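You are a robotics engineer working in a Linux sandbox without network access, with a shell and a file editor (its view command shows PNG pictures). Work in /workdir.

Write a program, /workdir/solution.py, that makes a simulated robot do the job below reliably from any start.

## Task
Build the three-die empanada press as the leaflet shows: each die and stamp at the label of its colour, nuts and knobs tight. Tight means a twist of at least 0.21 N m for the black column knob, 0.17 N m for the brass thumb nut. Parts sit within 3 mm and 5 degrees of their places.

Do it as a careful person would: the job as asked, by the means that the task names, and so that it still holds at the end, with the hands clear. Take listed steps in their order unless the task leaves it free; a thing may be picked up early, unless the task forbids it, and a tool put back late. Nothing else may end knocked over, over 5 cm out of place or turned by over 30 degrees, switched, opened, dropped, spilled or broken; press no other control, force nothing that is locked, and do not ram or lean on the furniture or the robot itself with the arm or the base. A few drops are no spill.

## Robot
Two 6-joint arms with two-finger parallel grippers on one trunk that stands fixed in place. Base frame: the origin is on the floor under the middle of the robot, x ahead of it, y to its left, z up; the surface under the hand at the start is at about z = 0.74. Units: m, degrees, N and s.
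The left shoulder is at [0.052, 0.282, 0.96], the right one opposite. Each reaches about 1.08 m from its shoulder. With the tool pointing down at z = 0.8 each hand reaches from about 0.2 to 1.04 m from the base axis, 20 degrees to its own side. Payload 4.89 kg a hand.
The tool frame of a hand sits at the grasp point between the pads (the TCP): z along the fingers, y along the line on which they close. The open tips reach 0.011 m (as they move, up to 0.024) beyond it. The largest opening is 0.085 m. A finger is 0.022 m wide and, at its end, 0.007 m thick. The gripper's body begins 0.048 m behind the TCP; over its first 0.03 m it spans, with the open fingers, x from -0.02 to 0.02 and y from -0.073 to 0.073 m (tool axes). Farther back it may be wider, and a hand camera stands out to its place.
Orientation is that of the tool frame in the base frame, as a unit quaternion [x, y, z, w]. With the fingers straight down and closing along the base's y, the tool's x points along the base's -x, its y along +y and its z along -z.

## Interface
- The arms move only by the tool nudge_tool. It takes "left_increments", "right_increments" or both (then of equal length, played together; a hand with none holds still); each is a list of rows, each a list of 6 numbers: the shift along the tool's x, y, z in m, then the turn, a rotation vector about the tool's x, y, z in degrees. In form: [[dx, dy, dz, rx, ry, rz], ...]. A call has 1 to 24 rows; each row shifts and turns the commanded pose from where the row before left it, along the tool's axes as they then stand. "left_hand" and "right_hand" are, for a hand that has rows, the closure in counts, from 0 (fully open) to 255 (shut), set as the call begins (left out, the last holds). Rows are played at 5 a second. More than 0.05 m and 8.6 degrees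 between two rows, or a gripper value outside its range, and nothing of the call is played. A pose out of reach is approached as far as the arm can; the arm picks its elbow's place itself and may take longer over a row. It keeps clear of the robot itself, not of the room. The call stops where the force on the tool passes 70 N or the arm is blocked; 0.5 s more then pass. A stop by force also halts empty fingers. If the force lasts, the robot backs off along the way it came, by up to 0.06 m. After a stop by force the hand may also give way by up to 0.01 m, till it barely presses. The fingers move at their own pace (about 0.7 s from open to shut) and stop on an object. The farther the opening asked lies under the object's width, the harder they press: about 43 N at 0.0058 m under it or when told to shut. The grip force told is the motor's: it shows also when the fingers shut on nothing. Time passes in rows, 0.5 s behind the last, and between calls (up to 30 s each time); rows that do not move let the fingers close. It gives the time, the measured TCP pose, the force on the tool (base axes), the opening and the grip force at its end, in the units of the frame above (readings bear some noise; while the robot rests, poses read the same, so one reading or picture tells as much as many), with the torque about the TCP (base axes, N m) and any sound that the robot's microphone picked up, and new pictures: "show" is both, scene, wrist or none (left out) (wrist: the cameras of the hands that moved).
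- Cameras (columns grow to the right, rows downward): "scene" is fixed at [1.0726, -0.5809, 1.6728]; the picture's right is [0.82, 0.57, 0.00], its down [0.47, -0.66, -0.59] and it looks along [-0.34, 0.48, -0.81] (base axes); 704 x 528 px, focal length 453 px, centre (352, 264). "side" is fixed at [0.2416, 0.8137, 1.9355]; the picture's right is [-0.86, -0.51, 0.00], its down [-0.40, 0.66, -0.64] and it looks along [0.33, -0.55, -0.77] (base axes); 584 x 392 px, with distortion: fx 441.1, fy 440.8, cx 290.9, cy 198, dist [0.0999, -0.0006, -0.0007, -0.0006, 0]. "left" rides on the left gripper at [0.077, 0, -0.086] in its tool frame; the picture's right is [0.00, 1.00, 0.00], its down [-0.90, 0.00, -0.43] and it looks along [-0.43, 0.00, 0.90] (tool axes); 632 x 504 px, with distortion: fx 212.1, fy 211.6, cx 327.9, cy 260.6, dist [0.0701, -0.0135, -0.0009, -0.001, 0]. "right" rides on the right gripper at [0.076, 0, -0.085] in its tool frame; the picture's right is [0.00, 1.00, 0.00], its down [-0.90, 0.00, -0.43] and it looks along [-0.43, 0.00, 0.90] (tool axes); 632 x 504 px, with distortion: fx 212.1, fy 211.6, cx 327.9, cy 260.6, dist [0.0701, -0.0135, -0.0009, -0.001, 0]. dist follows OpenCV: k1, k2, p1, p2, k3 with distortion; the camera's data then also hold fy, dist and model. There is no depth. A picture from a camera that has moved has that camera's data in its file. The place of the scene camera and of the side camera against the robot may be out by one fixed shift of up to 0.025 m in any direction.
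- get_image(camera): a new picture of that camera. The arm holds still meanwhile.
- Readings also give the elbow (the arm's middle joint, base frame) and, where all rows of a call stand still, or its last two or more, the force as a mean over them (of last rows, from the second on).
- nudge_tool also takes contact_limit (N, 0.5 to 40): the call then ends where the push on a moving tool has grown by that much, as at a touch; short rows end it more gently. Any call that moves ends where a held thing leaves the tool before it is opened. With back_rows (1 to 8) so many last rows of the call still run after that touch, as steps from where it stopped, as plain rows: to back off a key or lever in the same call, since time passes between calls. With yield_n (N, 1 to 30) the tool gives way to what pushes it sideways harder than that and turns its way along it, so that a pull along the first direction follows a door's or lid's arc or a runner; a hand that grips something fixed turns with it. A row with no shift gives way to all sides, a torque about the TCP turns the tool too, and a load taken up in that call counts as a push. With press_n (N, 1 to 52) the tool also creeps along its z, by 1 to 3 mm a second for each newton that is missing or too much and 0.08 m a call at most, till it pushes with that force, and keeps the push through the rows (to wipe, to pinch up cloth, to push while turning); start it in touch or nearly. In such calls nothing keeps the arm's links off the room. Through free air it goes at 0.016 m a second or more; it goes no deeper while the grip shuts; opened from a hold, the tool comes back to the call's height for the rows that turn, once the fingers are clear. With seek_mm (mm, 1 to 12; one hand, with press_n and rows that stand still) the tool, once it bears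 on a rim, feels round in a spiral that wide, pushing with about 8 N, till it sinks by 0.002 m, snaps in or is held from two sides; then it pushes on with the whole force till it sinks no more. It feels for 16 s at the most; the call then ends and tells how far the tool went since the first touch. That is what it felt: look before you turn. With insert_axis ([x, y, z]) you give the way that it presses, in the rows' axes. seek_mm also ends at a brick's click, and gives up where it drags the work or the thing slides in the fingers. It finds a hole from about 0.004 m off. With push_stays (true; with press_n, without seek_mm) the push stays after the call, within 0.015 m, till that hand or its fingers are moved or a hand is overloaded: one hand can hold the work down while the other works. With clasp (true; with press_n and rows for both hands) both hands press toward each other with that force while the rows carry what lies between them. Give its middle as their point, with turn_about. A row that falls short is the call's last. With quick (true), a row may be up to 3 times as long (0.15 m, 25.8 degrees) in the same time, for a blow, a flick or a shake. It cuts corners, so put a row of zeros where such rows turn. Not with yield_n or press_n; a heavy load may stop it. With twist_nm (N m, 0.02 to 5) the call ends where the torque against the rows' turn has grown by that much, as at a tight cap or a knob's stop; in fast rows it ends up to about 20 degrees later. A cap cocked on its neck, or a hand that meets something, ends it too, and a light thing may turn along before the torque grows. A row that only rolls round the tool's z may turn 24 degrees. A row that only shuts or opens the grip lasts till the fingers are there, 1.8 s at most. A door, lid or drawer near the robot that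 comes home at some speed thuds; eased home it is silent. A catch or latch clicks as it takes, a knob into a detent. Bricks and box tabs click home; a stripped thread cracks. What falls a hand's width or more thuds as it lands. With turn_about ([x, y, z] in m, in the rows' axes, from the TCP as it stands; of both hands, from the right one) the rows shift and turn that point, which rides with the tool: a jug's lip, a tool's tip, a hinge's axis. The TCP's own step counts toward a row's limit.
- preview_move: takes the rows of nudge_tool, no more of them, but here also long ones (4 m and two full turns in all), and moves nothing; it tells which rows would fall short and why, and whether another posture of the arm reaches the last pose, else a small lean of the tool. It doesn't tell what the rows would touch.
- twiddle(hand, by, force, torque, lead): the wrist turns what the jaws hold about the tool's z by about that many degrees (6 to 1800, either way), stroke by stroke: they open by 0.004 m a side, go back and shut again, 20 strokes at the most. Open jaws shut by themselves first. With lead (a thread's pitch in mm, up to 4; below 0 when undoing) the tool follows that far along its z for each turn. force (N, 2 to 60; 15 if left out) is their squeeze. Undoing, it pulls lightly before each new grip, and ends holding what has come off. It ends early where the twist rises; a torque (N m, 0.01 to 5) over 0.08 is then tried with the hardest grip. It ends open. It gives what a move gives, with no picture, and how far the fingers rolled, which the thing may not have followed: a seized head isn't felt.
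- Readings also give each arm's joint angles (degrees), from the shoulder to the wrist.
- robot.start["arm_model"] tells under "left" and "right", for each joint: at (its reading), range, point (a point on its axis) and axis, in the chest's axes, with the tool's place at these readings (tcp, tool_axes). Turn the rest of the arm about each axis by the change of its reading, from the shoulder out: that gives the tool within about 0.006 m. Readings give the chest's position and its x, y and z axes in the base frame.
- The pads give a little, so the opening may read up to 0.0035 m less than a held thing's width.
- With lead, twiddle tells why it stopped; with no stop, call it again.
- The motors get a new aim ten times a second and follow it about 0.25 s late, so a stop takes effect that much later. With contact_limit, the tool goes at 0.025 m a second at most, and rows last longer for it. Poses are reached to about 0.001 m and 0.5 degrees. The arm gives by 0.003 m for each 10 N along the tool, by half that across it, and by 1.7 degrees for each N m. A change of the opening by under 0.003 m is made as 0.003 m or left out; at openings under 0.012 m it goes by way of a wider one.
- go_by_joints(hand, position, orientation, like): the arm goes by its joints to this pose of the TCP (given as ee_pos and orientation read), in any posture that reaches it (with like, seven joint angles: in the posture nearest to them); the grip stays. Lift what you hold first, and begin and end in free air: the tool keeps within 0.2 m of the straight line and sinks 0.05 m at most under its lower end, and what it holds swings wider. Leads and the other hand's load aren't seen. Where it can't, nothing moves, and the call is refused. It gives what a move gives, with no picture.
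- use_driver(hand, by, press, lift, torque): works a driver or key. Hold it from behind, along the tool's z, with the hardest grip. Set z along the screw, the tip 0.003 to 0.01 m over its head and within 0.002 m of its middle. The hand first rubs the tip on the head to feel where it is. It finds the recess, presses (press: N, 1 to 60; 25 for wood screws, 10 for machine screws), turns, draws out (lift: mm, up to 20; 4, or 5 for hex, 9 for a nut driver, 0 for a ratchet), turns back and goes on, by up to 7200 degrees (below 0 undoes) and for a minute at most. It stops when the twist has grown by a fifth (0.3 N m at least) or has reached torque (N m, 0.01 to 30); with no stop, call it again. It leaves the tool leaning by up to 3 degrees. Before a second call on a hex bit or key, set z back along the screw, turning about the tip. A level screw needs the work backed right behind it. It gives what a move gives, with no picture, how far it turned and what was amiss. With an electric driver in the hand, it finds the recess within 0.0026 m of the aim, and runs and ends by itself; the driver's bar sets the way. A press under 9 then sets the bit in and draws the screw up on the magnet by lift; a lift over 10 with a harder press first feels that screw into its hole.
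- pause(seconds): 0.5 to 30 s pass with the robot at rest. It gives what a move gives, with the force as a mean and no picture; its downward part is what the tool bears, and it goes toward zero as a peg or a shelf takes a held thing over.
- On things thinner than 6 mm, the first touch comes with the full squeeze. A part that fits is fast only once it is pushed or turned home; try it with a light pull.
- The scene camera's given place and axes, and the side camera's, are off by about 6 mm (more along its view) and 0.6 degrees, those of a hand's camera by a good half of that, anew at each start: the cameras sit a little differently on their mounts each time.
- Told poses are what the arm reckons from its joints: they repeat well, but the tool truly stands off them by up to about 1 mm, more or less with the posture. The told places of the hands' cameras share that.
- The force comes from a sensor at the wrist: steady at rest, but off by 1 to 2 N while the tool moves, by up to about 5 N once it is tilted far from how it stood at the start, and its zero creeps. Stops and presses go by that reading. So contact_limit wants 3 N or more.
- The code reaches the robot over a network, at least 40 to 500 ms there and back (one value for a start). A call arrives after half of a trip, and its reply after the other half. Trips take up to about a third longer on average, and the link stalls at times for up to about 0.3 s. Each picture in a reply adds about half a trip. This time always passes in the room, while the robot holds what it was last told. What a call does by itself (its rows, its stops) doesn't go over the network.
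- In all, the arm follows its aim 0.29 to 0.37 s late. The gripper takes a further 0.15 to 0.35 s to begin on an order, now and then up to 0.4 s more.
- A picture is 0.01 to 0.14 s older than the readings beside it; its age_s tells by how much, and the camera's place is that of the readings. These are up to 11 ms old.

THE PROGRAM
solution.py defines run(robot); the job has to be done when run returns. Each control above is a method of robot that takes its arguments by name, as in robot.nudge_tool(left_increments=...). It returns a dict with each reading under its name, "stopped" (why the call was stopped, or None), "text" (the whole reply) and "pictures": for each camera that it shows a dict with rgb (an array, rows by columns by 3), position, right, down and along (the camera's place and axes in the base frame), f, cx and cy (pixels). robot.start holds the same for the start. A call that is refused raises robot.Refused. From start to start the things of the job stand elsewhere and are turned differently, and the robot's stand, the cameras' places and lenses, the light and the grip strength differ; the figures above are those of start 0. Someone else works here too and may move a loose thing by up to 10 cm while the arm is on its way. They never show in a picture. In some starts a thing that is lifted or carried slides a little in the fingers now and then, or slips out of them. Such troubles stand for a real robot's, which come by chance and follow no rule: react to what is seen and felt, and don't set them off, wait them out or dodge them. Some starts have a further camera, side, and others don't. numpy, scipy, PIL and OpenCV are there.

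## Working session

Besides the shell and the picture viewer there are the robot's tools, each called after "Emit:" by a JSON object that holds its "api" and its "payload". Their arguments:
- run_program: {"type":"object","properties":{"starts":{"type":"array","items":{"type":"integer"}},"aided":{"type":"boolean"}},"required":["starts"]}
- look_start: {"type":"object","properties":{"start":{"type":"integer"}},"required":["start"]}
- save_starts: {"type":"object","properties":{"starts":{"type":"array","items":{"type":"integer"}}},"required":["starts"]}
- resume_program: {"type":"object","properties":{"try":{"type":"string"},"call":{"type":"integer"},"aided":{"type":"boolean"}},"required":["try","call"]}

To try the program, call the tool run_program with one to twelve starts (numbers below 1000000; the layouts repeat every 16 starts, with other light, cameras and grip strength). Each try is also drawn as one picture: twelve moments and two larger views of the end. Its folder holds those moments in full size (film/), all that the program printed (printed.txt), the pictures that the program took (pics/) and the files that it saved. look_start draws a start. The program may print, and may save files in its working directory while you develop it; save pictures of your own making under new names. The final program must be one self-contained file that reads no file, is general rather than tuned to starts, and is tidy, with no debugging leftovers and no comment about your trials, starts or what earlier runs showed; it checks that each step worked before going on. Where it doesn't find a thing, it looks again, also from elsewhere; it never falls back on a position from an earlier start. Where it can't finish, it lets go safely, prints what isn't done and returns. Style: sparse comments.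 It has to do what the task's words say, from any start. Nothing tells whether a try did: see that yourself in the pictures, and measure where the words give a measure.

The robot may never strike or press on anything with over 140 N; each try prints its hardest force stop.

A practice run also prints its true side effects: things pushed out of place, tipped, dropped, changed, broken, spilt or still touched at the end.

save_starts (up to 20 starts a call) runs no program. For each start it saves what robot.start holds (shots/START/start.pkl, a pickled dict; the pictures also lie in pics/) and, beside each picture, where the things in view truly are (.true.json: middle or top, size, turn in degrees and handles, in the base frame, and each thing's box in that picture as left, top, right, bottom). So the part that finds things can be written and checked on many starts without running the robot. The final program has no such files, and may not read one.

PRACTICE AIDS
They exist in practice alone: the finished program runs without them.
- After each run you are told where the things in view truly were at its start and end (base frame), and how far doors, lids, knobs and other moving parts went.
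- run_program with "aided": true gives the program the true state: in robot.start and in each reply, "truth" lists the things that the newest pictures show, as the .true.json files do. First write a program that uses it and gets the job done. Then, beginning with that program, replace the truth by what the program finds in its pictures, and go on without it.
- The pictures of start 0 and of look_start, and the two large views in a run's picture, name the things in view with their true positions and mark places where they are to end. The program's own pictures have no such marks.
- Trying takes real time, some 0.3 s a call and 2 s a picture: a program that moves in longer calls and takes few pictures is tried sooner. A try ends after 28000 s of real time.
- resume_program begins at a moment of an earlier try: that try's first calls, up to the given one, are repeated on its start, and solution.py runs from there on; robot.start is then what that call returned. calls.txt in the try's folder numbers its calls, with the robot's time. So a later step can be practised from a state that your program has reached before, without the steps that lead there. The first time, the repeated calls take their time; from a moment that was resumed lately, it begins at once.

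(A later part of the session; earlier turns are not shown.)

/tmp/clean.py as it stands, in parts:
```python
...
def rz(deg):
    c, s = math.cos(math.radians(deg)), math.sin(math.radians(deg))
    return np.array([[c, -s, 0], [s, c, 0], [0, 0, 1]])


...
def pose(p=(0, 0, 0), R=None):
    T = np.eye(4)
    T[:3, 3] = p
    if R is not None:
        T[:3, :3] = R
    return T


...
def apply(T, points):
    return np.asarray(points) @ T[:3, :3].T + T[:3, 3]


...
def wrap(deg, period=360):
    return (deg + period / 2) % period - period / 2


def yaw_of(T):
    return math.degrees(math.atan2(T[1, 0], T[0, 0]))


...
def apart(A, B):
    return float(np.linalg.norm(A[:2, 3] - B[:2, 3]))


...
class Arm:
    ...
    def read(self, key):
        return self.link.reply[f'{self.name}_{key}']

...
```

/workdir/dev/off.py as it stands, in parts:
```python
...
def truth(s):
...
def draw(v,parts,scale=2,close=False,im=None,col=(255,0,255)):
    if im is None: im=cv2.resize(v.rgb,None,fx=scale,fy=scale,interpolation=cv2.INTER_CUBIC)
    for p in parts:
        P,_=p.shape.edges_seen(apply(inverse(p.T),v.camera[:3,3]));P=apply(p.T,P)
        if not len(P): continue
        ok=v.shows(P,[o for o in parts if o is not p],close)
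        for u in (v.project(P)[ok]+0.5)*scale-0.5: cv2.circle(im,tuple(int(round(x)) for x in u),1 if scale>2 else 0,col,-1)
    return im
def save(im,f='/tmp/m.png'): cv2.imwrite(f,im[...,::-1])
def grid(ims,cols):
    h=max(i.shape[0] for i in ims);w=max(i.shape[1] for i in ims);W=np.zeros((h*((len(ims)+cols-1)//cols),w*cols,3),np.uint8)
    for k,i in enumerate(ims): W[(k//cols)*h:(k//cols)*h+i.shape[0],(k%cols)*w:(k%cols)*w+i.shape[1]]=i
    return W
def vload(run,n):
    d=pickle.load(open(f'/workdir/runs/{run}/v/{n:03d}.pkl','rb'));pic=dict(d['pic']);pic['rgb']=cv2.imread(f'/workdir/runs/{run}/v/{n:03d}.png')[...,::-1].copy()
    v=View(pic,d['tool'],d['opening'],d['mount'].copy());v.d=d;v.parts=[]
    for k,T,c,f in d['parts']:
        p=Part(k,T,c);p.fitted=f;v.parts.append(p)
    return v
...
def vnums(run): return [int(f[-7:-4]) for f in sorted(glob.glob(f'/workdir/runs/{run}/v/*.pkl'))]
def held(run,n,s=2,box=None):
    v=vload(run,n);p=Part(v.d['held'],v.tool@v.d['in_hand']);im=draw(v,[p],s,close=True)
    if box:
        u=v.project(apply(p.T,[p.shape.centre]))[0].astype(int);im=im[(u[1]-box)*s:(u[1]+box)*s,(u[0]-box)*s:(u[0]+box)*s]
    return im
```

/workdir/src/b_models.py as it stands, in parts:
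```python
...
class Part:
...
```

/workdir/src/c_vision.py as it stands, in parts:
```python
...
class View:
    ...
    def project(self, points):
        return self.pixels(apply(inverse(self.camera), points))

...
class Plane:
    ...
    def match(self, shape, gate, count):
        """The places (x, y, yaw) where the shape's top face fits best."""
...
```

Emit:
{"api": "run_program", "payload": {"starts": [68,63,66,67,70]}}

```text
start 68: the program ran to its end; ended at 2000 s after 613 calls; force stops 0; side effects: none; picture: runs/030_start68/film.png
truly, at the start (base frame, m): red empanada die middle [0.691, 0.326, 0.75], turned -72.0 degrees; ejector pad middle [0.829, 0.508, 0.746], turned 169.0 degrees; red flavour stamp middle [0.734, -0.192, 0.757], turned 23.0 degrees; yellow empanada die middle [0.78, 0.358, 0.75], turned -73.0 degrees; ejector pad middle [0.726, 0.578, 0.746], turned -130.0 degrees; yellow flavour stamp middle [0.717, -0.136, 0.757], turned -108.0 degrees; green empanada die middle [0.901, 0.303, 0.75], turned 93.0 degrees; ejector pad middle [0.689, 0.502, 0.746], turned 116.0 degrees; green flavour stamp middle [0.701, -0.291, 0.757], turned -89.0 degrees; crimping platen middle [0.735, 0.084, 0.763], turned 100.0 degrees; blue clamp bar middle [0.854, 0.002, 0.745], turned -74.0 degrees; return spring middle [0.955, 0.393, 0.767], turned -126.0 degrees; stop collar middle [0.939, -0.196, 0.744], turned -137.0 degrees; return spring middle [0.76, 0.465, 0.767], turned 158.0 degrees; stop collar middle [0.811, -0.335, 0.744], turned -174.0 degrees; black column knob middle [0.792, -0.244, 0.751], turned -48.0 degrees
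truly, at the end (base frame, m): red empanada die middle [0.98, 0.16, 0.768], turned -90.0 degrees; ejector pad middle [0.982, 0.081, 0.773], turned -90.0 degrees; red flavour stamp middle [0.981, 0.16, 0.818], turned -1.0 degrees; yellow empanada die middle [0.98, 0.08, 0.768], turned -90.0 degrees; ejector pad middle [0.983, 0.16, 0.773], turned -91.0 degrees; yellow flavour stamp middle [0.98, 0.08, 0.818], turned -90.0 degrees; green empanada die middle [0.98, 0.0, 0.768], turned -90.0 degrees; ejector pad middle [0.984, 0.0, 0.773], turned -90.0 degrees; green flavour stamp middle [0.98, 0.0, 0.818], turned -92.0 degrees; crimping platen middle [0.98, 0.08, 0.831], turned -90.0 degrees; blue clamp bar middle [0.98, 0.08, 0.84], turned -90.0 degrees; return spring middle [0.98, -0.066, 0.785], turned -156.0 degrees; stop collar middle [0.98, 0.225, 0.828], turned -122.0 degrees; return spring middle [0.981, 0.225, 0.785], turned 144.0 degrees; stop collar middle [0.98, -0.065, 0.827], turned -168.0 degrees; black column knob middle [0.98, 0.225, 0.844], turned -43.0 degrees
stamp 2: the yellow stamp did not go in
the press is built

start 63: the program ran to its end; ended at 1686 s after 610 calls; force stops 0; side effects: none; picture: runs/030_start63/film.png
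truly, at the start (base frame, m): red empanada die middle [0.714, 0.347, 0.75], turned -167.0 degrees; ejector pad middle [0.948, 0.32, 0.746], turned -132.0 degrees; red flavour stamp middle [0.706, -0.238, 0.757], turned -135.0 degrees; yellow empanada die middle [0.727, 0.182, 0.75], turned -84.0 degrees; ejector pad middle [0.777, 0.056, 0.746], turned 68.0 degrees; yellow flavour stamp middle [0.66, -0.36, 0.757], turned 46.0 degrees; green empanada die middle [0.815, 0.139, 0.75], turned -90.0 degrees; ejector pad middle [0.972, 0.192, 0.746], turned 130.0 degrees; green flavour stamp middle [0.725, -0.404, 0.757], turned -50.0 degrees; crimping platen middle [0.632, -0.091, 0.763], turned -91.0 degrees; blue clamp bar middle [0.797, -0.13, 0.745], turned 92.0 degrees; return spring middle [0.799, 0.372, 0.767], turned 60.0 degrees; stop collar middle [0.698, -0.09, 0.744], turned -160.0 degrees; return spring middle [0.75, 0.258, 0.767], turned -38.0 degrees; stop collar middle [0.796, -0.272, 0.744], turned -33.0 degrees; black column knob middle [0.892, -0.351, 0.751], turned 75.0 degrees
truly, at the end (base frame, m): red empanada die middle [0.93, 0.009, 0.768], turned -90.0 degrees; ejector pad middle [0.933, 0.008, 0.773], turned -88.0 degrees; red flavour stamp middle [0.93, 0.01, 0.818], turned -90.0 degrees; yellow empanada die middle [0.93, -0.07, 0.768], turned -90.0 degrees; ejector pad middle [0.934, -0.15, 0.773], turned -90.0 degrees; yellow flavour stamp middle [0.93, -0.07, 0.818], turned 90.0 degrees; green empanada die middle [0.931, -0.15, 0.768], turned -90.0 degrees; ejector pad middle [0.932, -0.071, 0.773], turned -89.0 degrees; green flavour stamp middle [0.93, -0.15, 0.818], turned 0.0 degrees; crimping platen middle [0.93, -0.07,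 0.831], turned -90.0 degrees; blue clamp bar middle [0.93, -0.069, 0.84], turned 90.0 degrees; return spring middle [0.93, 0.076, 0.785], turned 42.0 degrees; stop collar middle [0.93, 0.075, 0.828], turned -144.0 degrees; return spring middle [0.931, -0.214, 0.785], turned -68.0 degrees; stop collar middle [0.93, -0.215, 0.827], turned -19.0 degrees; black column knob middle [0.93, 0.075, 0.844], turned 89.0 degrees
collar 2: the fingers missed the collar
the press is built

start 66: the program ran to its end; ended at 2086 s after 917 calls; force stops 0; side effects: none; picture: runs/030_start66/film.png
truly, at the start (base frame, m): red empanada die middle [0.71, 0.379, 0.75], turned -85.0 degrees; ejector pad middle [0.998, 0.494, 0.746], turned 146.0 degrees; red flavour stamp middle [0.7, -0.101, 0.757], turned 65.0 degrees; yellow empanada die middle [0.797, 0.254, 0.75], turned -55.0 degrees; ejector pad middle [0.677, 0.605, 0.746], turned -78.0 degrees; yellow flavour stamp middle [0.707, -0.047, 0.757], turned 177.0 degrees; green empanada die middle [0.852, 0.362, 0.75], turned -39.0 degrees; ejector pad middle [0.695, 0.483, 0.746], turned -58.0 degrees; green flavour stamp middle [0.792, -0.235, 0.757], turned -144.0 degrees; crimping platen middle [0.686, 0.159, 0.763], turned -90.0 degrees; blue clamp bar middle [0.872, -0.019, 0.745], turned -104.0 degrees; return spring middle [0.646, 0.542, 0.767], turned -13.0 degrees; stop collar middle [0.758, 0.017, 0.744], turned 25.0 degrees; return spring middle [0.903, 0.258, 0.767], turned -19.0 degrees; stop collar middle [0.899, -0.241, 0.744], turned -106.0 degrees; black column knob middle [0.872, -0.338, 0.751], turned 153.0 degrees
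truly, at the end (base frame, m): red empanada die middle [0.98, 0.21, 0.768], turned -90.0 degrees; ejector pad middle [0.983, 0.13, 0.773], turned -90.0 degrees; red flavour stamp middle [0.981, 0.21, 0.818], turned 92.0 degrees; yellow empanada die middle [0.98, 0.13, 0.768], turned -90.0 degrees; ejector pad middle [0.983, 0.21, 0.773], turned -91.0 degrees; yellow flavour stamp middle [0.98, 0.131, 0.818], turned 180.0 degrees; green empanada die middle [0.98, 0.05, 0.768], turned -90.0 degrees; ejector pad middle [0.982, 0.05, 0.773], turned -89.0 degrees; green flavour stamp middle [0.98, 0.051, 0.818], turned -91.0 degrees; crimping platen middle [0.98, 0.13, 0.831], turned -90.0 degrees; blue clamp bar middle [0.981, 0.13, 0.84], turned -90.0 degrees; return spring middle [0.98, 0.275, 0.785], turned -28.0 degrees; stop collar middle [0.98, 0.275, 0.828], turned 39.0 degrees; return spring middle [0.981, -0.016, 0.785], turned -35.0 degrees; stop collar middle [0.98, -0.015, 0.827], turned -91.0 degrees; black column knob middle [0.98, 0.275, 0.844], turned 61.0 degrees
bar: the bar does not sit in the fingers as it should
bar: the bar does not sit in the fingers as it should
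the press is built

start 67: the program ran to its end; ended at 2015 s after 607 calls; force stops 0; side effects: none; picture: runs/030_start67/film.png
truly, at the start (base frame, m): red empanada die middle [0.661, 0.243, 0.75], turned -95.0 degrees; ejector pad middle [0.966, 0.368, 0.746], turned -155.0 degrees; red flavour stamp middle [0.706, -0.283, 0.757], turned -180.0 degrees; yellow empanada die middle [0.802, 0.131, 0.75], turned -88.0 degrees; ejector pad middle [0.773, 0.223, 0.746], turned 58.0 degrees; yellow flavour stamp middle [0.631, -0.294, 0.757], turned -100.0 degrees; green empanada die middle [0.986, 0.263, 0.75], turned 33.0 degrees; ejector pad middle [0.653, 0.526, 0.746], turned 103.0 degrees; green flavour stamp middle [0.694, -0.353, 0.757], turned 132.0 degrees; crimping platen middle [0.637, -0.004, 0.763], turned -94.0 degrees; blue clamp bar middle [0.768, -0.145, 0.745], turned -74.0 degrees; return spring middle [0.853, 0.46, 0.767], turned 160.0 degrees; stop collar middle [0.781, -0.396, 0.744], turned -105.0 degrees; return spring middle [0.765, 0.447, 0.767], turned 81.0 degrees; stop collar middle [0.841, -0.16, 0.744], turned 74.0 degrees; black column knob middle [0.836, -0.446, 0.751], turned 135.0 degrees
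truly, at the end (base frame, m): red empanada die middle [0.93, 0.06, 0.768], turned -90.0 degrees; ejector pad middle [0.932, -0.019, 0.773], turned -93.0 degrees; red flavour stamp middle [0.93, 0.06, 0.818], turned 180.0 degrees; yellow empanada die middle [0.93, -0.02, 0.768], turned -90.0 degrees; ejector pad middle [0.932, -0.1, 0.773], turned -89.0 degrees; yellow flavour stamp middle [0.93, -0.02, 0.818], turned -89.0 degrees; green empanada die middle [0.93, -0.1, 0.768], turned -90.0 degrees; ejector pad middle [0.934, 0.059, 0.773], turned -90.0 degrees; green flavour stamp middle [0.93, -0.1, 0.818], turned 179.0 degrees; crimping platen middle [0.93, -0.02, 0.831], turned -90.0 degrees; blue clamp bar middle [0.93, -0.02, 0.84], turned -90.0 degrees; return spring middle [0.93, 0.125, 0.785], turned 148.0 degrees; stop collar middle [0.93, -0.165, 0.827], turned -97.0 degrees; return spring middle [0.929, -0.165, 0.785], turned 22.0 degrees; stop collar middle [0.93, 0.125, 0.828], turned 84.0 degrees; black column knob middle [0.93, -0.165, 0.842], turned 43.0 degrees
die 3: the green die slipped out of the left hand
die 2: the yellow die slipped out of the left hand
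pad 2: the pad slipped out of the left hand
spring 2: the spring slipped out of the left hand
spring 2: the spring slipped out of the left hand
collar 2: the collar slipped out of the right hand
the press is built

start 70: the program ran to its end; ended at 1742 s after 634 calls; force stops 0; side effects: none; picture: runs/030_start70/film.png
truly, at the start (base frame, m): red empanada die middle [0.712, 0.431, 0.75], turned -48.0 degrees; ejector pad middle [0.719, 0.546, 0.746], turned 120.0 degrees; red flavour stamp middle [0.653, -0.111, 0.757], turned 39.0 degrees; yellow empanada die middle [0.766, 0.325, 0.75], turned -83.0 degrees; ejector pad middle [0.808, 0.49, 0.746], turned -85.0 degrees; yellow flavour stamp middle [0.768, -0.231, 0.757], turned 52.0 degrees; green empanada die middle [0.893, 0.282, 0.75], turned -84.0 degrees; ejector pad middle [0.797, 0.224, 0.746], turned 155.0 degrees; green flavour stamp middle [0.793, -0.332, 0.757], turned -89.0 degrees; crimping platen middle [0.704, 0.101, 0.763], turned -89.0 degrees; blue clamp bar middle [0.769, -0.032, 0.745], turned -88.0 degrees; return spring middle [0.846, 0.354, 0.767], turned 75.0 degrees; stop collar middle [0.855, 0.058, 0.744], turned 108.0 degrees; return spring middle [0.84, 0.134, 0.767], turned -2.0 degrees; stop collar middle [0.844, -0.145, 0.744], turned 48.0 degrees; black column knob middle [0.68, -0.284, 0.751], turned -108.0 degrees
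truly, at the end (base frame, m): red empanada die middle [0.98, 0.11, 0.768], turned -90.0 degrees; ejector pad middle [0.982, 0.11, 0.773], turned -89.0 degrees; red flavour stamp middle [0.98, 0.11, 0.818], turned 89.0 degrees; yellow empanada die middle [0.98, 0.03, 0.768], turned -90.0 degrees; ejector pad middle [0.982, 0.03, 0.773], turned -89.0 degrees; yellow flavour stamp middle [0.979, 0.03, 0.818], turned 90.0 degrees; green empanada die middle [0.98, -0.051, 0.768], turned -90.0 degrees; ejector pad middle [0.984, -0.051, 0.773], turned -90.0 degrees; green flavour stamp middle [0.98, -0.05, 0.818], turned -90.0 degrees; crimping platen middle [0.98, 0.029, 0.831], turned -90.0 degrees; blue clamp bar middle [0.98, 0.03, 0.84], turned -90.0 degrees; return spring middle [0.98, 0.174, 0.785], turned 50.0 degrees; stop collar middle [0.98, 0.175, 0.828], turned 108.0 degrees; return spring middle [0.979, -0.115, 0.785], turned -17.0 degrees; stop collar middle [0.98, -0.115, 0.827], turned 49.0 degrees; black column knob middle [0.98, 0.175, 0.844], turned -102.0 degrees
stamp 3: the fingers missed the green stamp
the press is built
```

```bash
cd /workdir && for s in 68 63 70; do echo == $s; grep -v '^[0-9]* *!' runs/030_start$s/log.txt | grep -B14 -A12 TROUBLE | cut -c1-150; done
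```

```text
== 68
340 1068 plan yellow stamp (left,(0.00,0.00),23.50,35,180) -90 direct
343 1083 refit yellow stamp [-1.7 0.1] 0.00 0.83 24
346 1089 grasp yellow stamp [0.39 -0.16 -0.18] 27.30 42.90
347 1094 hold yellow stamp [-0.18 -0.11 -0.68] [0.06 0.14 0] 0.86 0.86 16
347 1094 platen left [-0.03 -0.45 0.01] 0.01 0.69 97
350 1098 down 21.63 [0.122 -0.04] [0.8 -2 -0.1]
351 1115 seek 21.15 [2.8 1.6] [1.1 -2.3 7]
352 1130 seek 14.72 [11.6 1.5] [0.4 -3.3 6.2]
354 1133 hold yellow stamp [0.3 0.1 1.3] [-0.03 -0.26 0] 0.82 0.82 16
354 1133 platen left [0.06 -0.26 0.01] 0.03 0.67 95
357 1138 down 21.57 [0.756 -0.484] [2.5 -1.8 1]
358 1154 seek 16.31 [10 1.5] [4.5 -1.7 7]
359 1156 down 16.11 [10.3 1.5] [2.2 -2.1 0.2]
360 1165 seek 14.51 [12.1 1.3] [4 -1.8 7]
361 1166 TROUBLE stamp 2 the yellow stamp did not go in
372 1207 identify yellow stamp [888.9 123.7 751.9] 5 1.66 [860.3 127.7 747.5] 79.03
372 1207 right yellow stamp 79.03 left 0.00 3.47 [820 160 753] 90.00
374 1220 refit yellow stamp [0.032 0.253] -0.26 0.85 37
377 1227 grasp yellow stamp [-0.41 0.29 0.11] 27.30 43.10
389 1273 identify yellow stamp [799.5 159.4 751.9] 5 1.68 [825.6 159.4 745.6] 74.40
389 1273 right yellow stamp 74.40 left 0.00 21.90 [820 160 738.9] 0.00
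390 1284 refit yellow stamp [-0.212 0.124] -0.22 0.78 42
393 1291 grasp yellow stamp [0.13 0.14 0.78] 27.90 42.80
405 1339 identify yellow stamp [819.9 161.2 755.6] 5 1.77 [820.3 160.9 738] 0.92
408 1356 refit yellow stamp [-0.623 0.26] 0.00 0.63 123
408 1356 shank yellow stamp 3.15 0.69 44
408 1356 plan yellow stamp (left,(0.00,0.00),23.50,35,180) 90 direct
== 63
135 400 hold platen [-0.1 -0.74 0.43] [-0.12 -0.39 0.22] 0.74 0.74 206
138 406 down 0.65 [0.043 0.083] [0 -1 0]
139 409 inspect platen [-0.18 0.31 0.3] 0.26 0.06 0.82 182
139 409 DONE platen cpu 38
139 409 plan collar (left,(0.00,0.00),1.50,45,180) -45 direct
141 418 refit collar [-0.757 0.735] 0.00 0.98 46
144 424 grasp collar [-0.2 -0 -0.22] 24.00 39.30
145 428 hold collar [-0.66 -0.55 -0.18] [0.03 0.37 0] 0.90 0.90 38
147 433 down 0.24 [0.166 0.138] [-0.9 -1.3 2.6]
148 436 inspect collar [0.2 -0 -1.1] 0.57 0.00 0.95 44
148 436 DONE collar 1 cpu 40
148 436 plan collar (right,(0.00,0.00),1.50,45,180) -15 direct
150 446 refit collar [0.01 -0.426] 0.00 0.96 46
153 452 grasp collar [0.07 -0.07 -0.12] 0.00 32.30
154 454 TROUBLE collar 2 the fingers missed the collar
162 486 identify collar [754.6 -345 744.4] 5 1.85 [754.3 -345.6 740.6] 0.37
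162 486 plan collar (right,(0.00,0.00),1.50,45,180) 45 direct
164 500 refit collar [0.198 0.268] 0.00 0.95 46
167 506 grasp collar [-0.13 -0.28 -0.12] 26.10 39.80
168 510 hold collar [-0.3 0.25 -0.61] [-0.02 0.21 -0] 0.93 0.93 37
171 516 down -0.66 [-0.283 -0.089] [2.2 -2 3]
172 518 inspect collar [-0.06 -0.28 -0.9] 0.25 -0.00 0.91 45
172 518 DONE collar 2 cpu 49
172 518 plan knob (right,(0.00,0.00),7,45,180) 15 direct
174 527 refit knob [0.3 -1.2] 0.00 0.86 35
177 533 grasp knob [0.61 0.18 -0.89] 30.00 40.10
178 539 hold knob [0.58 0.16 0.22] [-0.02 -0.55 0] 0.60 0.60 28
== 70
331 974 plan yellow stamp (right,(0.00,0.00),23.50,45,180) -90 direct
332 979 refit yellow stamp [1.013 0.292] 0.00 0.87 33
335 985 grasp yellow stamp [-0.65 0.51 0.08] 28.00 36.70
336 990 hold yellow stamp [-0.5 -0.33 -0.41] [0.13 0.18 0] 0.83 0.83 26
336 990 platen right [0.19 -0.17 0.04] -0.03 0.65 85
339 993 down 21.97 [-0.066 -0.761] [0.3 1.3 -1]
340 1002 seek 1.70 [0.222 -0.189] [1 1.3 4.2]
341 1005 inspect yellow stamp [0.36 -0.22 -0.19] 0.48 0.00 0.87 30
341 1005 DONE stamp 2 cpu 52
344 1015 refit green stamp [-0.868 -0.234] 0.00 0.58 123
344 1015 shank green stamp -1.08 0.74 46
344 1015 plan green stamp (right,(0.00,0.00),23.50,35,180) -30 direct
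345 1020 refit green stamp [0.835 0.708] 0.00 0.91 24
348 1026 grasp green stamp [-0.14 -0.35 -0.23] 0.00 30.10
349 1028 TROUBLE stamp 3 the fingers missed the green stamp
359 1066 identify green stamp [881.5 -363.5 757.2] 5 1.72 [882.4 -363.6 739.6] 0.50
362 1082 refit green stamp [-0.647 -0.29] 0.00 0.57 123
362 1082 shank green stamp -2.00 0.74 45
362 1082 plan green stamp (right,(0.00,0.00),23.50,35,180) 60 direct
363 1087 refit green stamp [0.684 0.817] 0.00 0.93 24
366 1092 grasp green stamp [0.39 -0.35 -0.33] 27.60 37.10
367 1097 hold green stamp [0.1 0.06 -0.87] [-0.03 0.19 -0] 0.57 0.57 16
367 1097 platen right [-0.25 0.57 0.01] -0.03 0.70 142
370 1102 down 8.07 [0.59 -1.05] [1.2 -0.6 0.6]
371 1104 down 2.77 [0.69 -0.95] [1.4 -0.5 2.1]
372 1105 down 2.77 [0.79 -0.95] [1.1 -0.2 2.3]
373 1116 seek 3.07 [0.5 -1.6] [-0 0.5 8.3]
```

```bash
cd /workdir && grep -v '^[0-9]* *!' runs/030_start66/log.txt | sed -n '/DONE stamp 3/,/DONE bar/p' | cut -c1-150; grep DONE runs/030_start66/log.txt | tail -5
```

```text
430 1111 DONE stamp 3 cpu 55
430 1111 plan bar (right,(-60.00,0.00),1.50,35,180) 0 direct
432 1119 refit bar [-0.105 0.297] -0.08 0.86 90
435 1124 grasp bar [-0.58 0.25 -0.34] 23.90 20.40
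436 1126 hold bar [0.29 0 0.02] [0 -0.07 0.01] 0.04 0.04 79
436 1126 TROUBLE bar the bar does not sit in the fingers as it should
449 1171 identify bar [791 8.4 744.4] 5 1.79 [791.6 8.2 740] 0.19
449 1171 plan bar (right,(-60.00,0.00),1.50,35,180) 0 direct
451 1187 refit bar [-1.3 1.3] -0.00 0.88 90
454 1192 grasp bar [-0.26 -0.77 -0.84] 23.90 21.20
455 1194 hold bar [0.33 0.04 -0] [-0.01 0.02 0.02] 0.04 0.04 78
455 1194 TROUBLE bar the bar does not sit in the fingers as it should
468 1240 identify bar [791.5 8.4 744.2] 5 1.82 [791.7 8.5 739.8] 0.28
468 1240 plan bar (right,(-60.00,0.00),1.50,35,180) 0 direct
470 1259 refit bar [-1 1.3] -0.03 0.86 90
473 1264 grasp bar [0.18 0.17 0.06] 23.90 21.20
474 1267 hold bar [-0.04 -0.42 -0.16] [0.05 -0.12 -0.09] 0.84 0.84 78
475 1269 hold bar [-0.15 0 -0.03] [0.01 -0.17 -0.15] 0.85 0.85 78
480 1283 taken 9.90 [-1.4 5 -5.3] [-0.29 0.33 0.07]
481 1285 passed [1.3 -0.7 -0.8] 0.15 0.78 90
486 1296 down 14.86 [0.09 -0.515] [-2 5.1 -3.7]
491 1313 touch 1.05 [-0.2 0 -1.7]
493 1317 inspect bar [0.12 -0.16 0.03] 0.85 0.23 0.94 59
493 1317 DONE bar cpu 76
418 1076 DONE stamp 2 cpu 53
430 1111 DONE stamp 3 cpu 55
493 1317 DONE bar cpu 76
619 1578 DONE nut 1 cpu 80
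916 2081 DONE nut 2 cpu 84
```

```bash
cd /workdir && grep -v '^[0-9]* *!' runs/030_start66/log.txt | sed -n '/DONE collar 2/,/DONE knob 2/p;/DONE bar/,$p' | grep -E 'creep|stroke|touch|DONE|grasp' | cut -c1-210; grep -v '^[0-9]* *!' runs/030_start68/log.txt | grep shank
```

```text
155 419 DONE collar 2 cpu 39
159 431 grasp knob [-0.2 -0.41 -0.62] 29.60 20.90
167 457 grasp knob [-0.81 0.23 0.31] 29.60 20.30
182 486 stroke left 136.00 -0.87 [0.09 0.01 -0.02 -0.08 -0.15 -0.13 -0.15 -0.11]
237 645 creep 2175.76 [0 0.14 0.21 0.25 0.33 0.36 0.43 0.38 0.42 0.35 0.37 0.32 0.34 0.19 0.23 0.21 0.18 0.15 0.06 -0.02 -0.04 0.26 0.28 0.38] 30.00
246 657 creep 2244.16 [0 0.08 0.11 0.11 0.04 -0.02 0.08 0.44 0.42] 30.00
249 666 touch 0.40 [-0.5 3.5 -0.5]
250 666 DONE knob 1 cpu 43
256 684 grasp knob [0.6 0.22 0.51] 31.50 20.90
269 711 stroke right 96.00 -0.68 [0.04 0.06 0.06 0.15 0.16 0.26]
306 829 creep 1436.25 [0 -0.01 0 0.02 -0 0 0.07 0.03] 29.60
328 890 creep 2129.76 [0 0.1 0.04 0 0.04 0.05 0.07 0.06] 29.60
354 923 creep 2236.91 [0 -0.02 0.02 -0.02 -0.02 0.07 0.16 0.17 0.16 0.26 0.2 0.24 0.35 0.35 0.42 0.3 0.34 0.32 0.26 0.26 0.21 0.22 0.16 0.12] 31.50
378 952 creep 2305.47 [0 0.17 0.26 0.28 0.17 0.17 0.14 0.16 0.14 0.06 0.03 0.07 0.06 0.33 0.39 0.5 0.39 0.33 0.4 0.25 0.31 0.26 0.25 0.27] 31.50
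381 961 touch -0.70 [-0.1 0.4 2.9]
382 962 DONE knob 2 cpu 46
493 1317 DONE bar cpu 76
498 1330 grasp nut [-0.32 -0.47 -0.21] 23.20 20.70
512 1360 stroke left 128.00 -0.68 [0.08 -0.05 -0.16 -0.23 -0.33 -0.34 -0.31 -0.17]
567 1513 creep 2048.27 [0 0.18 0.15 0.17 0.16 0.17 0.18 0.12 0.16 0.12 0.06 0.03 0.05 0.06 -0.06 -0.06 0.08 0.22 0.24 0.36 0.28 0.23 0.26 0.19] 24.30
591 1542 creep 2116.54 [0 0.01 -0 -0.04 0.19 0.22 0.24 0.15 0.17 0.21 0.24 0.17 0.16 0.12 0.08 0.11 0.07 0.02 -0.02 -0.01 0.2 0.31 0.26 0.26] 23.90
615 1570 creep 2184.77 [0 0 -0.05 -0.09 -0.02 0.13 0.23 0.23 0.22 0.21 0.19 0.25 0.23 0.16 0.07 0.11 0.05 -0.03 -0.02 -0.06 0.11 0.25 0.31 0.28] 23.90
618 1577 touch 0.99 [-0.4 1.4 -1.6]
619 1578 DONE nut 1 cpu 80
623 1589 grasp nut [0.22 0.45 -0.71] 23.20 20.60
637 1618 stroke left 112.00 -0.68 [-0.03 -0.18 -0.22 -0.33 -0.36 -0.23 -0.19]
700 1790 creep 2242.00 [0 0.03 0.03 -0.01 -0.01 -0.02 0.09 0.17 0.3 0.23 0.24 0.15 0.21 0.08 0.1 0.16 0.05 0.04 0.04 -0.01 -0.04 -0.02 0.2 0.28] 23.20
724 1818 creep 2310.44 [0 0.08 0.07 -0.01 0.02 -0.02 -0.03 0.14 0.22 0.25 0.22 0.21 0.2 0.15 0.1 0.12 0.06 0.02 0.04 0.07 -0.01 -0.01 0.07 0.27] 23.20
732 1830 creep 2378.55 [0 0.06 0.01 0.06 -0.03 -0.01 -0.06 -0.03] 23.20
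746 1862 creep 2735.00 [0 0.08 0.05 0.09 0.06 0.01 0 -0.02] 23.20
772 1896 creep 2868.12 [0 0.1 0.09 0.12 0.07 0.05 -0.02 -0.03 0.12 0.27 0.29 0.27 0.19 0.18 0.27 0.13 0.2 0.12 0.15 0.13 0.07 -0 -0.03 0.16] 23.20
780 1907 creep 2936.82 [0 0.06 0.06 0.03 0.05 0.02 -0.01 -0.03] 23.60
806 1941 creep 3070.16 [0 0.12 0.06 0.01 0.04 -0.01 -0.03 -0.09 -0.01 0.17 0.22 0.23 0.23 0.17 0.17 0.14 0.13 0.15 0.07 0.06 0.1 0.06 -0.06 -0.02] 23.60
830 1970 creep 3138.98 [0 0.09 0.16 0.13 -0.02 -0 0.06 -0.03 -0.07 0.22 0.22 0.27 0.22 0.26 0.19 0.23 0.2 0.15 0.17 0.14 0.08 0.13 0.03 0] 23.60
838 1982 creep 3208.17 [0 0.1 0.01 0.01 0.05 0.06 -0.02 -0.05] 23.90
864 2017 creep 3341.23 [0 0.14 0.14 0.02 0.12 0.11 -0.01 0.05 -0.05 0.07 0.17 0.26 0.24 0.21 0.21 0.17 0.16 0.2 0.13 0.1 0.06 0.02 0.03 0.03] 23.60
888 2045 creep 3410.30 [0 0.13 0.1 0.12 -0.02 0.05 -0.02 0.07 -0.06 -0.01 0.19 0.27 0.29 0.21 0.14 0.18 0.17 0.2 0.11 0.18 0.1 0.06 0.1 0.05] 23.90
912 2073 creep 3479.54 [0 0.15 0.15 0.17 0.12 0.1 0.02 0.05 0.01 -0.06 0.1 0.25 0.27 0.2 0.18 0.16 0.22 0.27 0.17 0.13 0.1 0.13 0.08 -0.04] 23.90
915 2080 touch 0.99 [0.2 1.9 -0.7]
916 2081 DONE nut 2 cpu 84
326 1021 shank red stamp 23.94 0.71 45
340 1068 shank yellow stamp -7.12 0.63 45
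408 1356 shank yellow stamp 3.15 0.69 44
422 1412 shank green stamp 2.39 0.73 44
```

```bash
cd /workdir && cat > /tmp/a.py <<'E'
exec(open('/workdir/dev/off.py').read())
ims=[held('030_start66',n,1) for n in (436,455,474)]
ims+=[held('030_start68',n,4,60) for n in (347,354)]
print([n for n in vnums('030_start68') if 330<n<365])
save(grid(ims,3))
E
python3 /tmp/a.py
```

```text
[333, 336, 338, 339, 340, 343, 347, 354]
```

View /tmp/m.png

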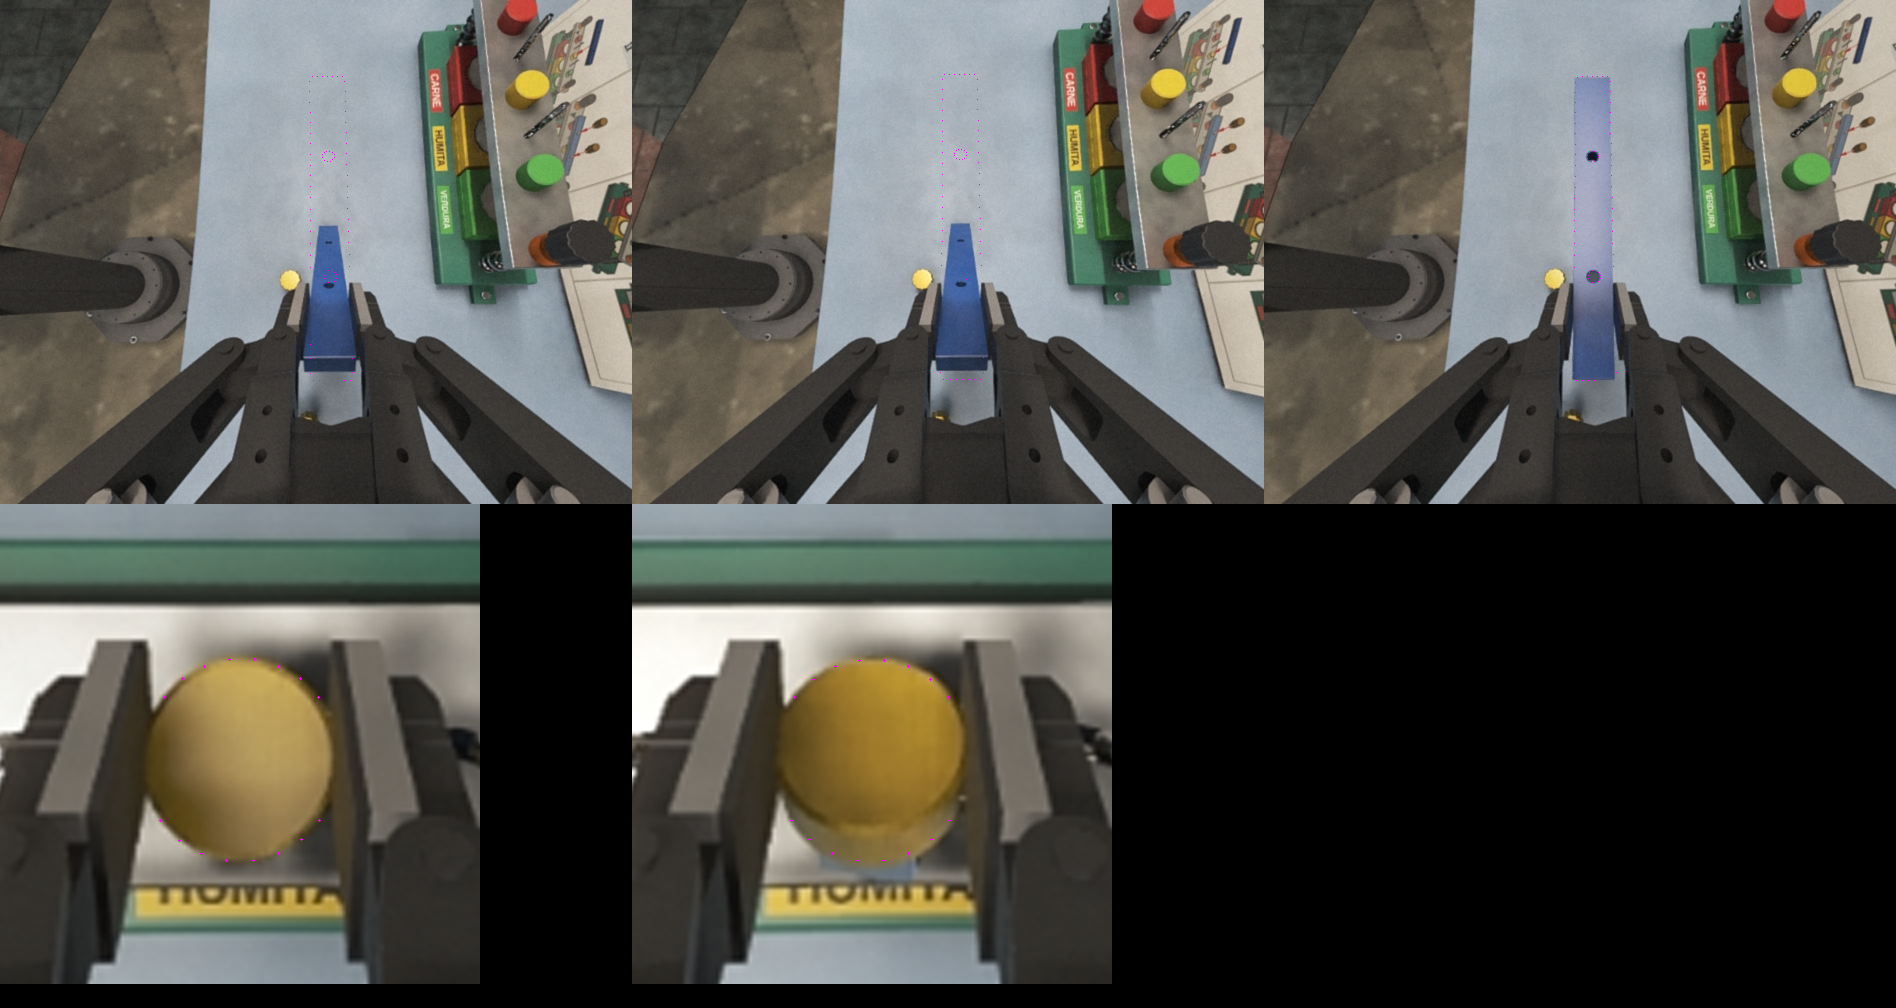

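```bash
cd /workdir && cat > dev/t_shank.py <<'E'
exec(open('/workdir/dev/off.py').read())
def cases():
  for f in sorted(glob.glob('/workdir/runs/*/log.txt')):
    run=f.split('/')[-2]
    if int(run[:3])<21: continue
    S=int(run.split('start')[1]);tr={p.colour:p for p in truth(S) if p.kind=='stamp'};seen=set();txt=open(f).read()
    for l in txt.split('\n'):
        m=re.match(r'(\d+) \d+ identify (\w+) stamp',l)
        if m: seen.add(m[2])
        m=re.match(r'(\d+) \d+ shank (\w+) stamp (\S+) (\S+) (\d+)',l)
        if not m or m[2] in seen or m[2] not in tr: continue
        seen.add(m[2]);n=int(m[1])
        if not glob.glob(f'/workdir/runs/{run}/v/{n:03d}.pkl'): continue
        ps=vload(run,n).parts;p=[p for p in ps if p.kind=='stamp' and p.colour==m[2]][0]
        if apart(p.T,tr[m[2]].T)>0.004: continue
        yield run,n,m[2],float(m[3]),float(m[4]),wrap(yaw_of(tr[m[2]].T),90),p,ps
if __name__=='__main__':
    E=[]
    for run,n,c,a,sh,t,p,ps in cases():
        e=wrap(a-t,90);E.append(e)
        if abs(e)>2.5: print(run,n,c,'read %.1f true %.1f err %.1f share %.2f'%(a,t,e,sh))
    print(len(E),np.std(E),np.percentile(np.abs(E),[50,90,99]))
E
cd dev; python3 t_shank.py; cd ..; grep -h -E "plan bar" runs/02[67]*/log.txt runs/030*/log.txt | awk '{print $5}' | sort | uniq -c; grep -h "grasp die\|grasp red die" runs/02[4-7]*/log.txt runs/030*/log.txt | awk '{print int($NF)}' | sort -n | uniq -c | tr '\n' ';'
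```

```text
022_start13 324 green read -30.7 true -34.0 err 3.3 share 0.65
023_start21 197 yellow read -31.5 true -34.0 err 2.5 share 0.81
023_start25 202 red read 18.8 true 16.0 err 2.8 share 0.71
026_start34 457 red read -20.6 true -25.0 err 4.4 share 0.64
026_start35 304 red read -3.5 true 0.0 err -3.5 share 0.55
026_start35 333 green read 39.2 true 42.0 err -2.8 share 0.72
026_start37 342 yellow read -31.3 true -34.0 err 2.7 share 0.70
027_start53 372 yellow read -31.3 true -34.0 err 2.7 share 0.68
030_start68 340 yellow read -7.1 true -18.0 err 10.9 share 0.63
96 1.7652371347575608 [0.78   2.37   4.7145]
      2 (left,(-60.00,-0.00),1.50,35,180)
      2 (left,(-60.00,-0.00),1.50,45,180)
      2 (left,(0.00,0.00),1.50,45,180)
      2 (left,(60.00,0.00),1.50,0,0)
      2 (right,(-60.00,-0.00),1.50,35,180)
     14 (right,(-60.00,0.00),1.50,35,180)
    120 (right,(-60.00,0.00),1.50,45,180)
      2 21;      1 22;      4 23;      4 25;      2 26;      1 28;      1 31;      1 35;      3 36;      2 39;      4 41;      1 42;      1 43;      2 44;
```

```bash
cd /workdir && grep -c "plan bar" runs/02[67]*/log.txt runs/030*/log.txt | awk -F: '$2>1'; grep -h "hold bar" runs/02[67]*/log.txt runs/030*/log.txt | cut -d' ' -f5- | head -50; cat > /tmp/a.py <<'E'
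exec(open('/workdir/dev/off.py').read())
run='030_start68';ims=[]
for n in (338,339,340):
    v=vload(run,n);p=[p for p in v.parts if p.kind=='stamp' and p.colour=='yellow'][0]
    u=v.project(apply(p.T,[[0,0,0.015]]))[0].astype(int);s=6;b=42
    for a in (-7.1,-18):
        q=Part('shank',pose(p.T[:3,3],rz(a)))
        ims.append(draw(v,[q],s)[(u[1]-b)*s:(u[1]+b)*s,(u[0]-b)*s:(u[0]+b)*s])
save(grid(ims[::2]+ims[1::2],3))
E
python3 /tmp/a.py
```

```text
runs/026_start33/log.txt:2
runs/026_start39/log.txt:112
runs/026_start44/log.txt:2
runs/027_start49/log.txt:2
runs/027_start54/log.txt:2
runs/030_start66/log.txt:3
[-0.23 -0.44 -0.18] [0.13 -0.41 0.3] 0.83 0.83 80
[-0.45 0.26 0.35] [0.05 -0.58 0.04] 0.83 0.83 80
[-0.31 0.3 -0.01] [-0.01 0.32 0.23] 0.92 0.92 78
[-0.74 0.75 0.08] [-0.09 -0.24 0.11] 0.86 0.86 79
[0.19 0.24 -0.34] [-0.03 -0.3 0.03] 0.87 0.87 79
[0.09 0.27 -0.14] [-0.03 -0.03 0.22] 0.97 0.97 78
[0.1 -0.48 0.21] [0.04 -0.37 0.08] 0.87 0.87 81
[0.2 0.15 0.01] [-0.02 -0.39 -0.01] 0.89 0.89 80
[-0.75 -0.14 -0.79] [0 -0.2 -0.06] 0.85 0.85 42
[-0 1 -0.4] [-0.1 0.06 0.05] 0.91 0.91 80
[-0.08 -0.63 -0.19] [0.04 -0.17 -0.11] 0.84 0.84 80
[-0.11 0.11 -0.18] [-0.03 -0.26 -0.02] 0.87 0.87 80
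[-0.3 1.1 -0.8] [-0.07 0.33 0.11] 0.86 0.86 73
[0.02 0.82 -0.09] [-0.11 0.11 -0.27] 0.92 0.92 77
[-0.5 -0.59 -0.53] [0.06 -0.26 -0.18] 0.75 0.75 80
[0.34 0.39 0.06] [-0.03 -0.58 -0.1] 0.77 0.77 83
[-0.67 -0.31 -0.45] [0.04 -0.16 -0.17] 0.86 0.86 80
[-0.02 -0.01 0.11] [0.01 0.06 -0.08] 0.87 0.87 79
[-0.3 0.9 -1.1] [-0.08 0.03 -0] 0.89 0.89 78
[0.09 0.25 0.79] [-0.05 -0.23 -0.11] 0.88 0.88 73
[0.55 -0.21 0.04] [-0.02 -0.68 0.06] 0.86 0.86 73
[-0.26 0.54 -0.85] [-0.06 0.33 0.09] 0.90 0.90 71
[0.7 -0.1 0.04] [0.01 -0.15 -0.07] 0.04 0.04 81
[-0.39 -0.44 -0.16] [0.11 -0.17 -0.05] 0.90 0.90 80
[0.01 -0.08 -0.05] [0.04 -0.38 -0.05] 0.91 0.91 80
[-0.15 0.2 -0.04] [-0.02 0.18 0.42] 0.94 0.94 79
[0.19 0.38 0.18] [-0.04 -0.12 -0.18] 0.94 0.94 45
[-1.1 0.1 -1.1] [-0 1.1 0.1] 0.60 0.60 71
[-0.27 0.43 0.29] [-0.05 0.24 0.07] 0.94 0.94 77
[-0.3 0.42 -0.28] [-0.05 -0.35 0.04] 0.91 0.91 80
[0.07 -0.03 -0.04] [-0.01 -0.4 0.08] 0.92 0.92 81
[-0.16 0.53 -0.33] [-0.04 0.11 -0.04] 0.91 0.91 72
[0.29 0 0.02] [0 -0.07 0.01] 0.04 0.04 79
[0.33 0.04 -0] [-0.01 0.02 0.02] 0.04 0.04 78
[-0.04 -0.42 -0.16] [0.05 -0.12 -0.09] 0.84 0.84 78
[-0.15 0 -0.03] [0.01 -0.17 -0.15] 0.85 0.85 78
[0.59 -0.48 -0.25] [0.09 0.29 -0.17] 0.93 0.93 71
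[0.34 0.34 0.19] [-0.05 -0.15 -0.27] 0.91 0.91 78
[0.41 -0.02 0.26] [-0 -0.43 -0.05] 0.91 0.91 78
[-0.46 -0.35 -0.98] [-0.01 -0.22 -0] 0.89 0.89 79
[0.33 0.05 0.31] [-0.05 0.25 -0] 0.89 0.89 79
```

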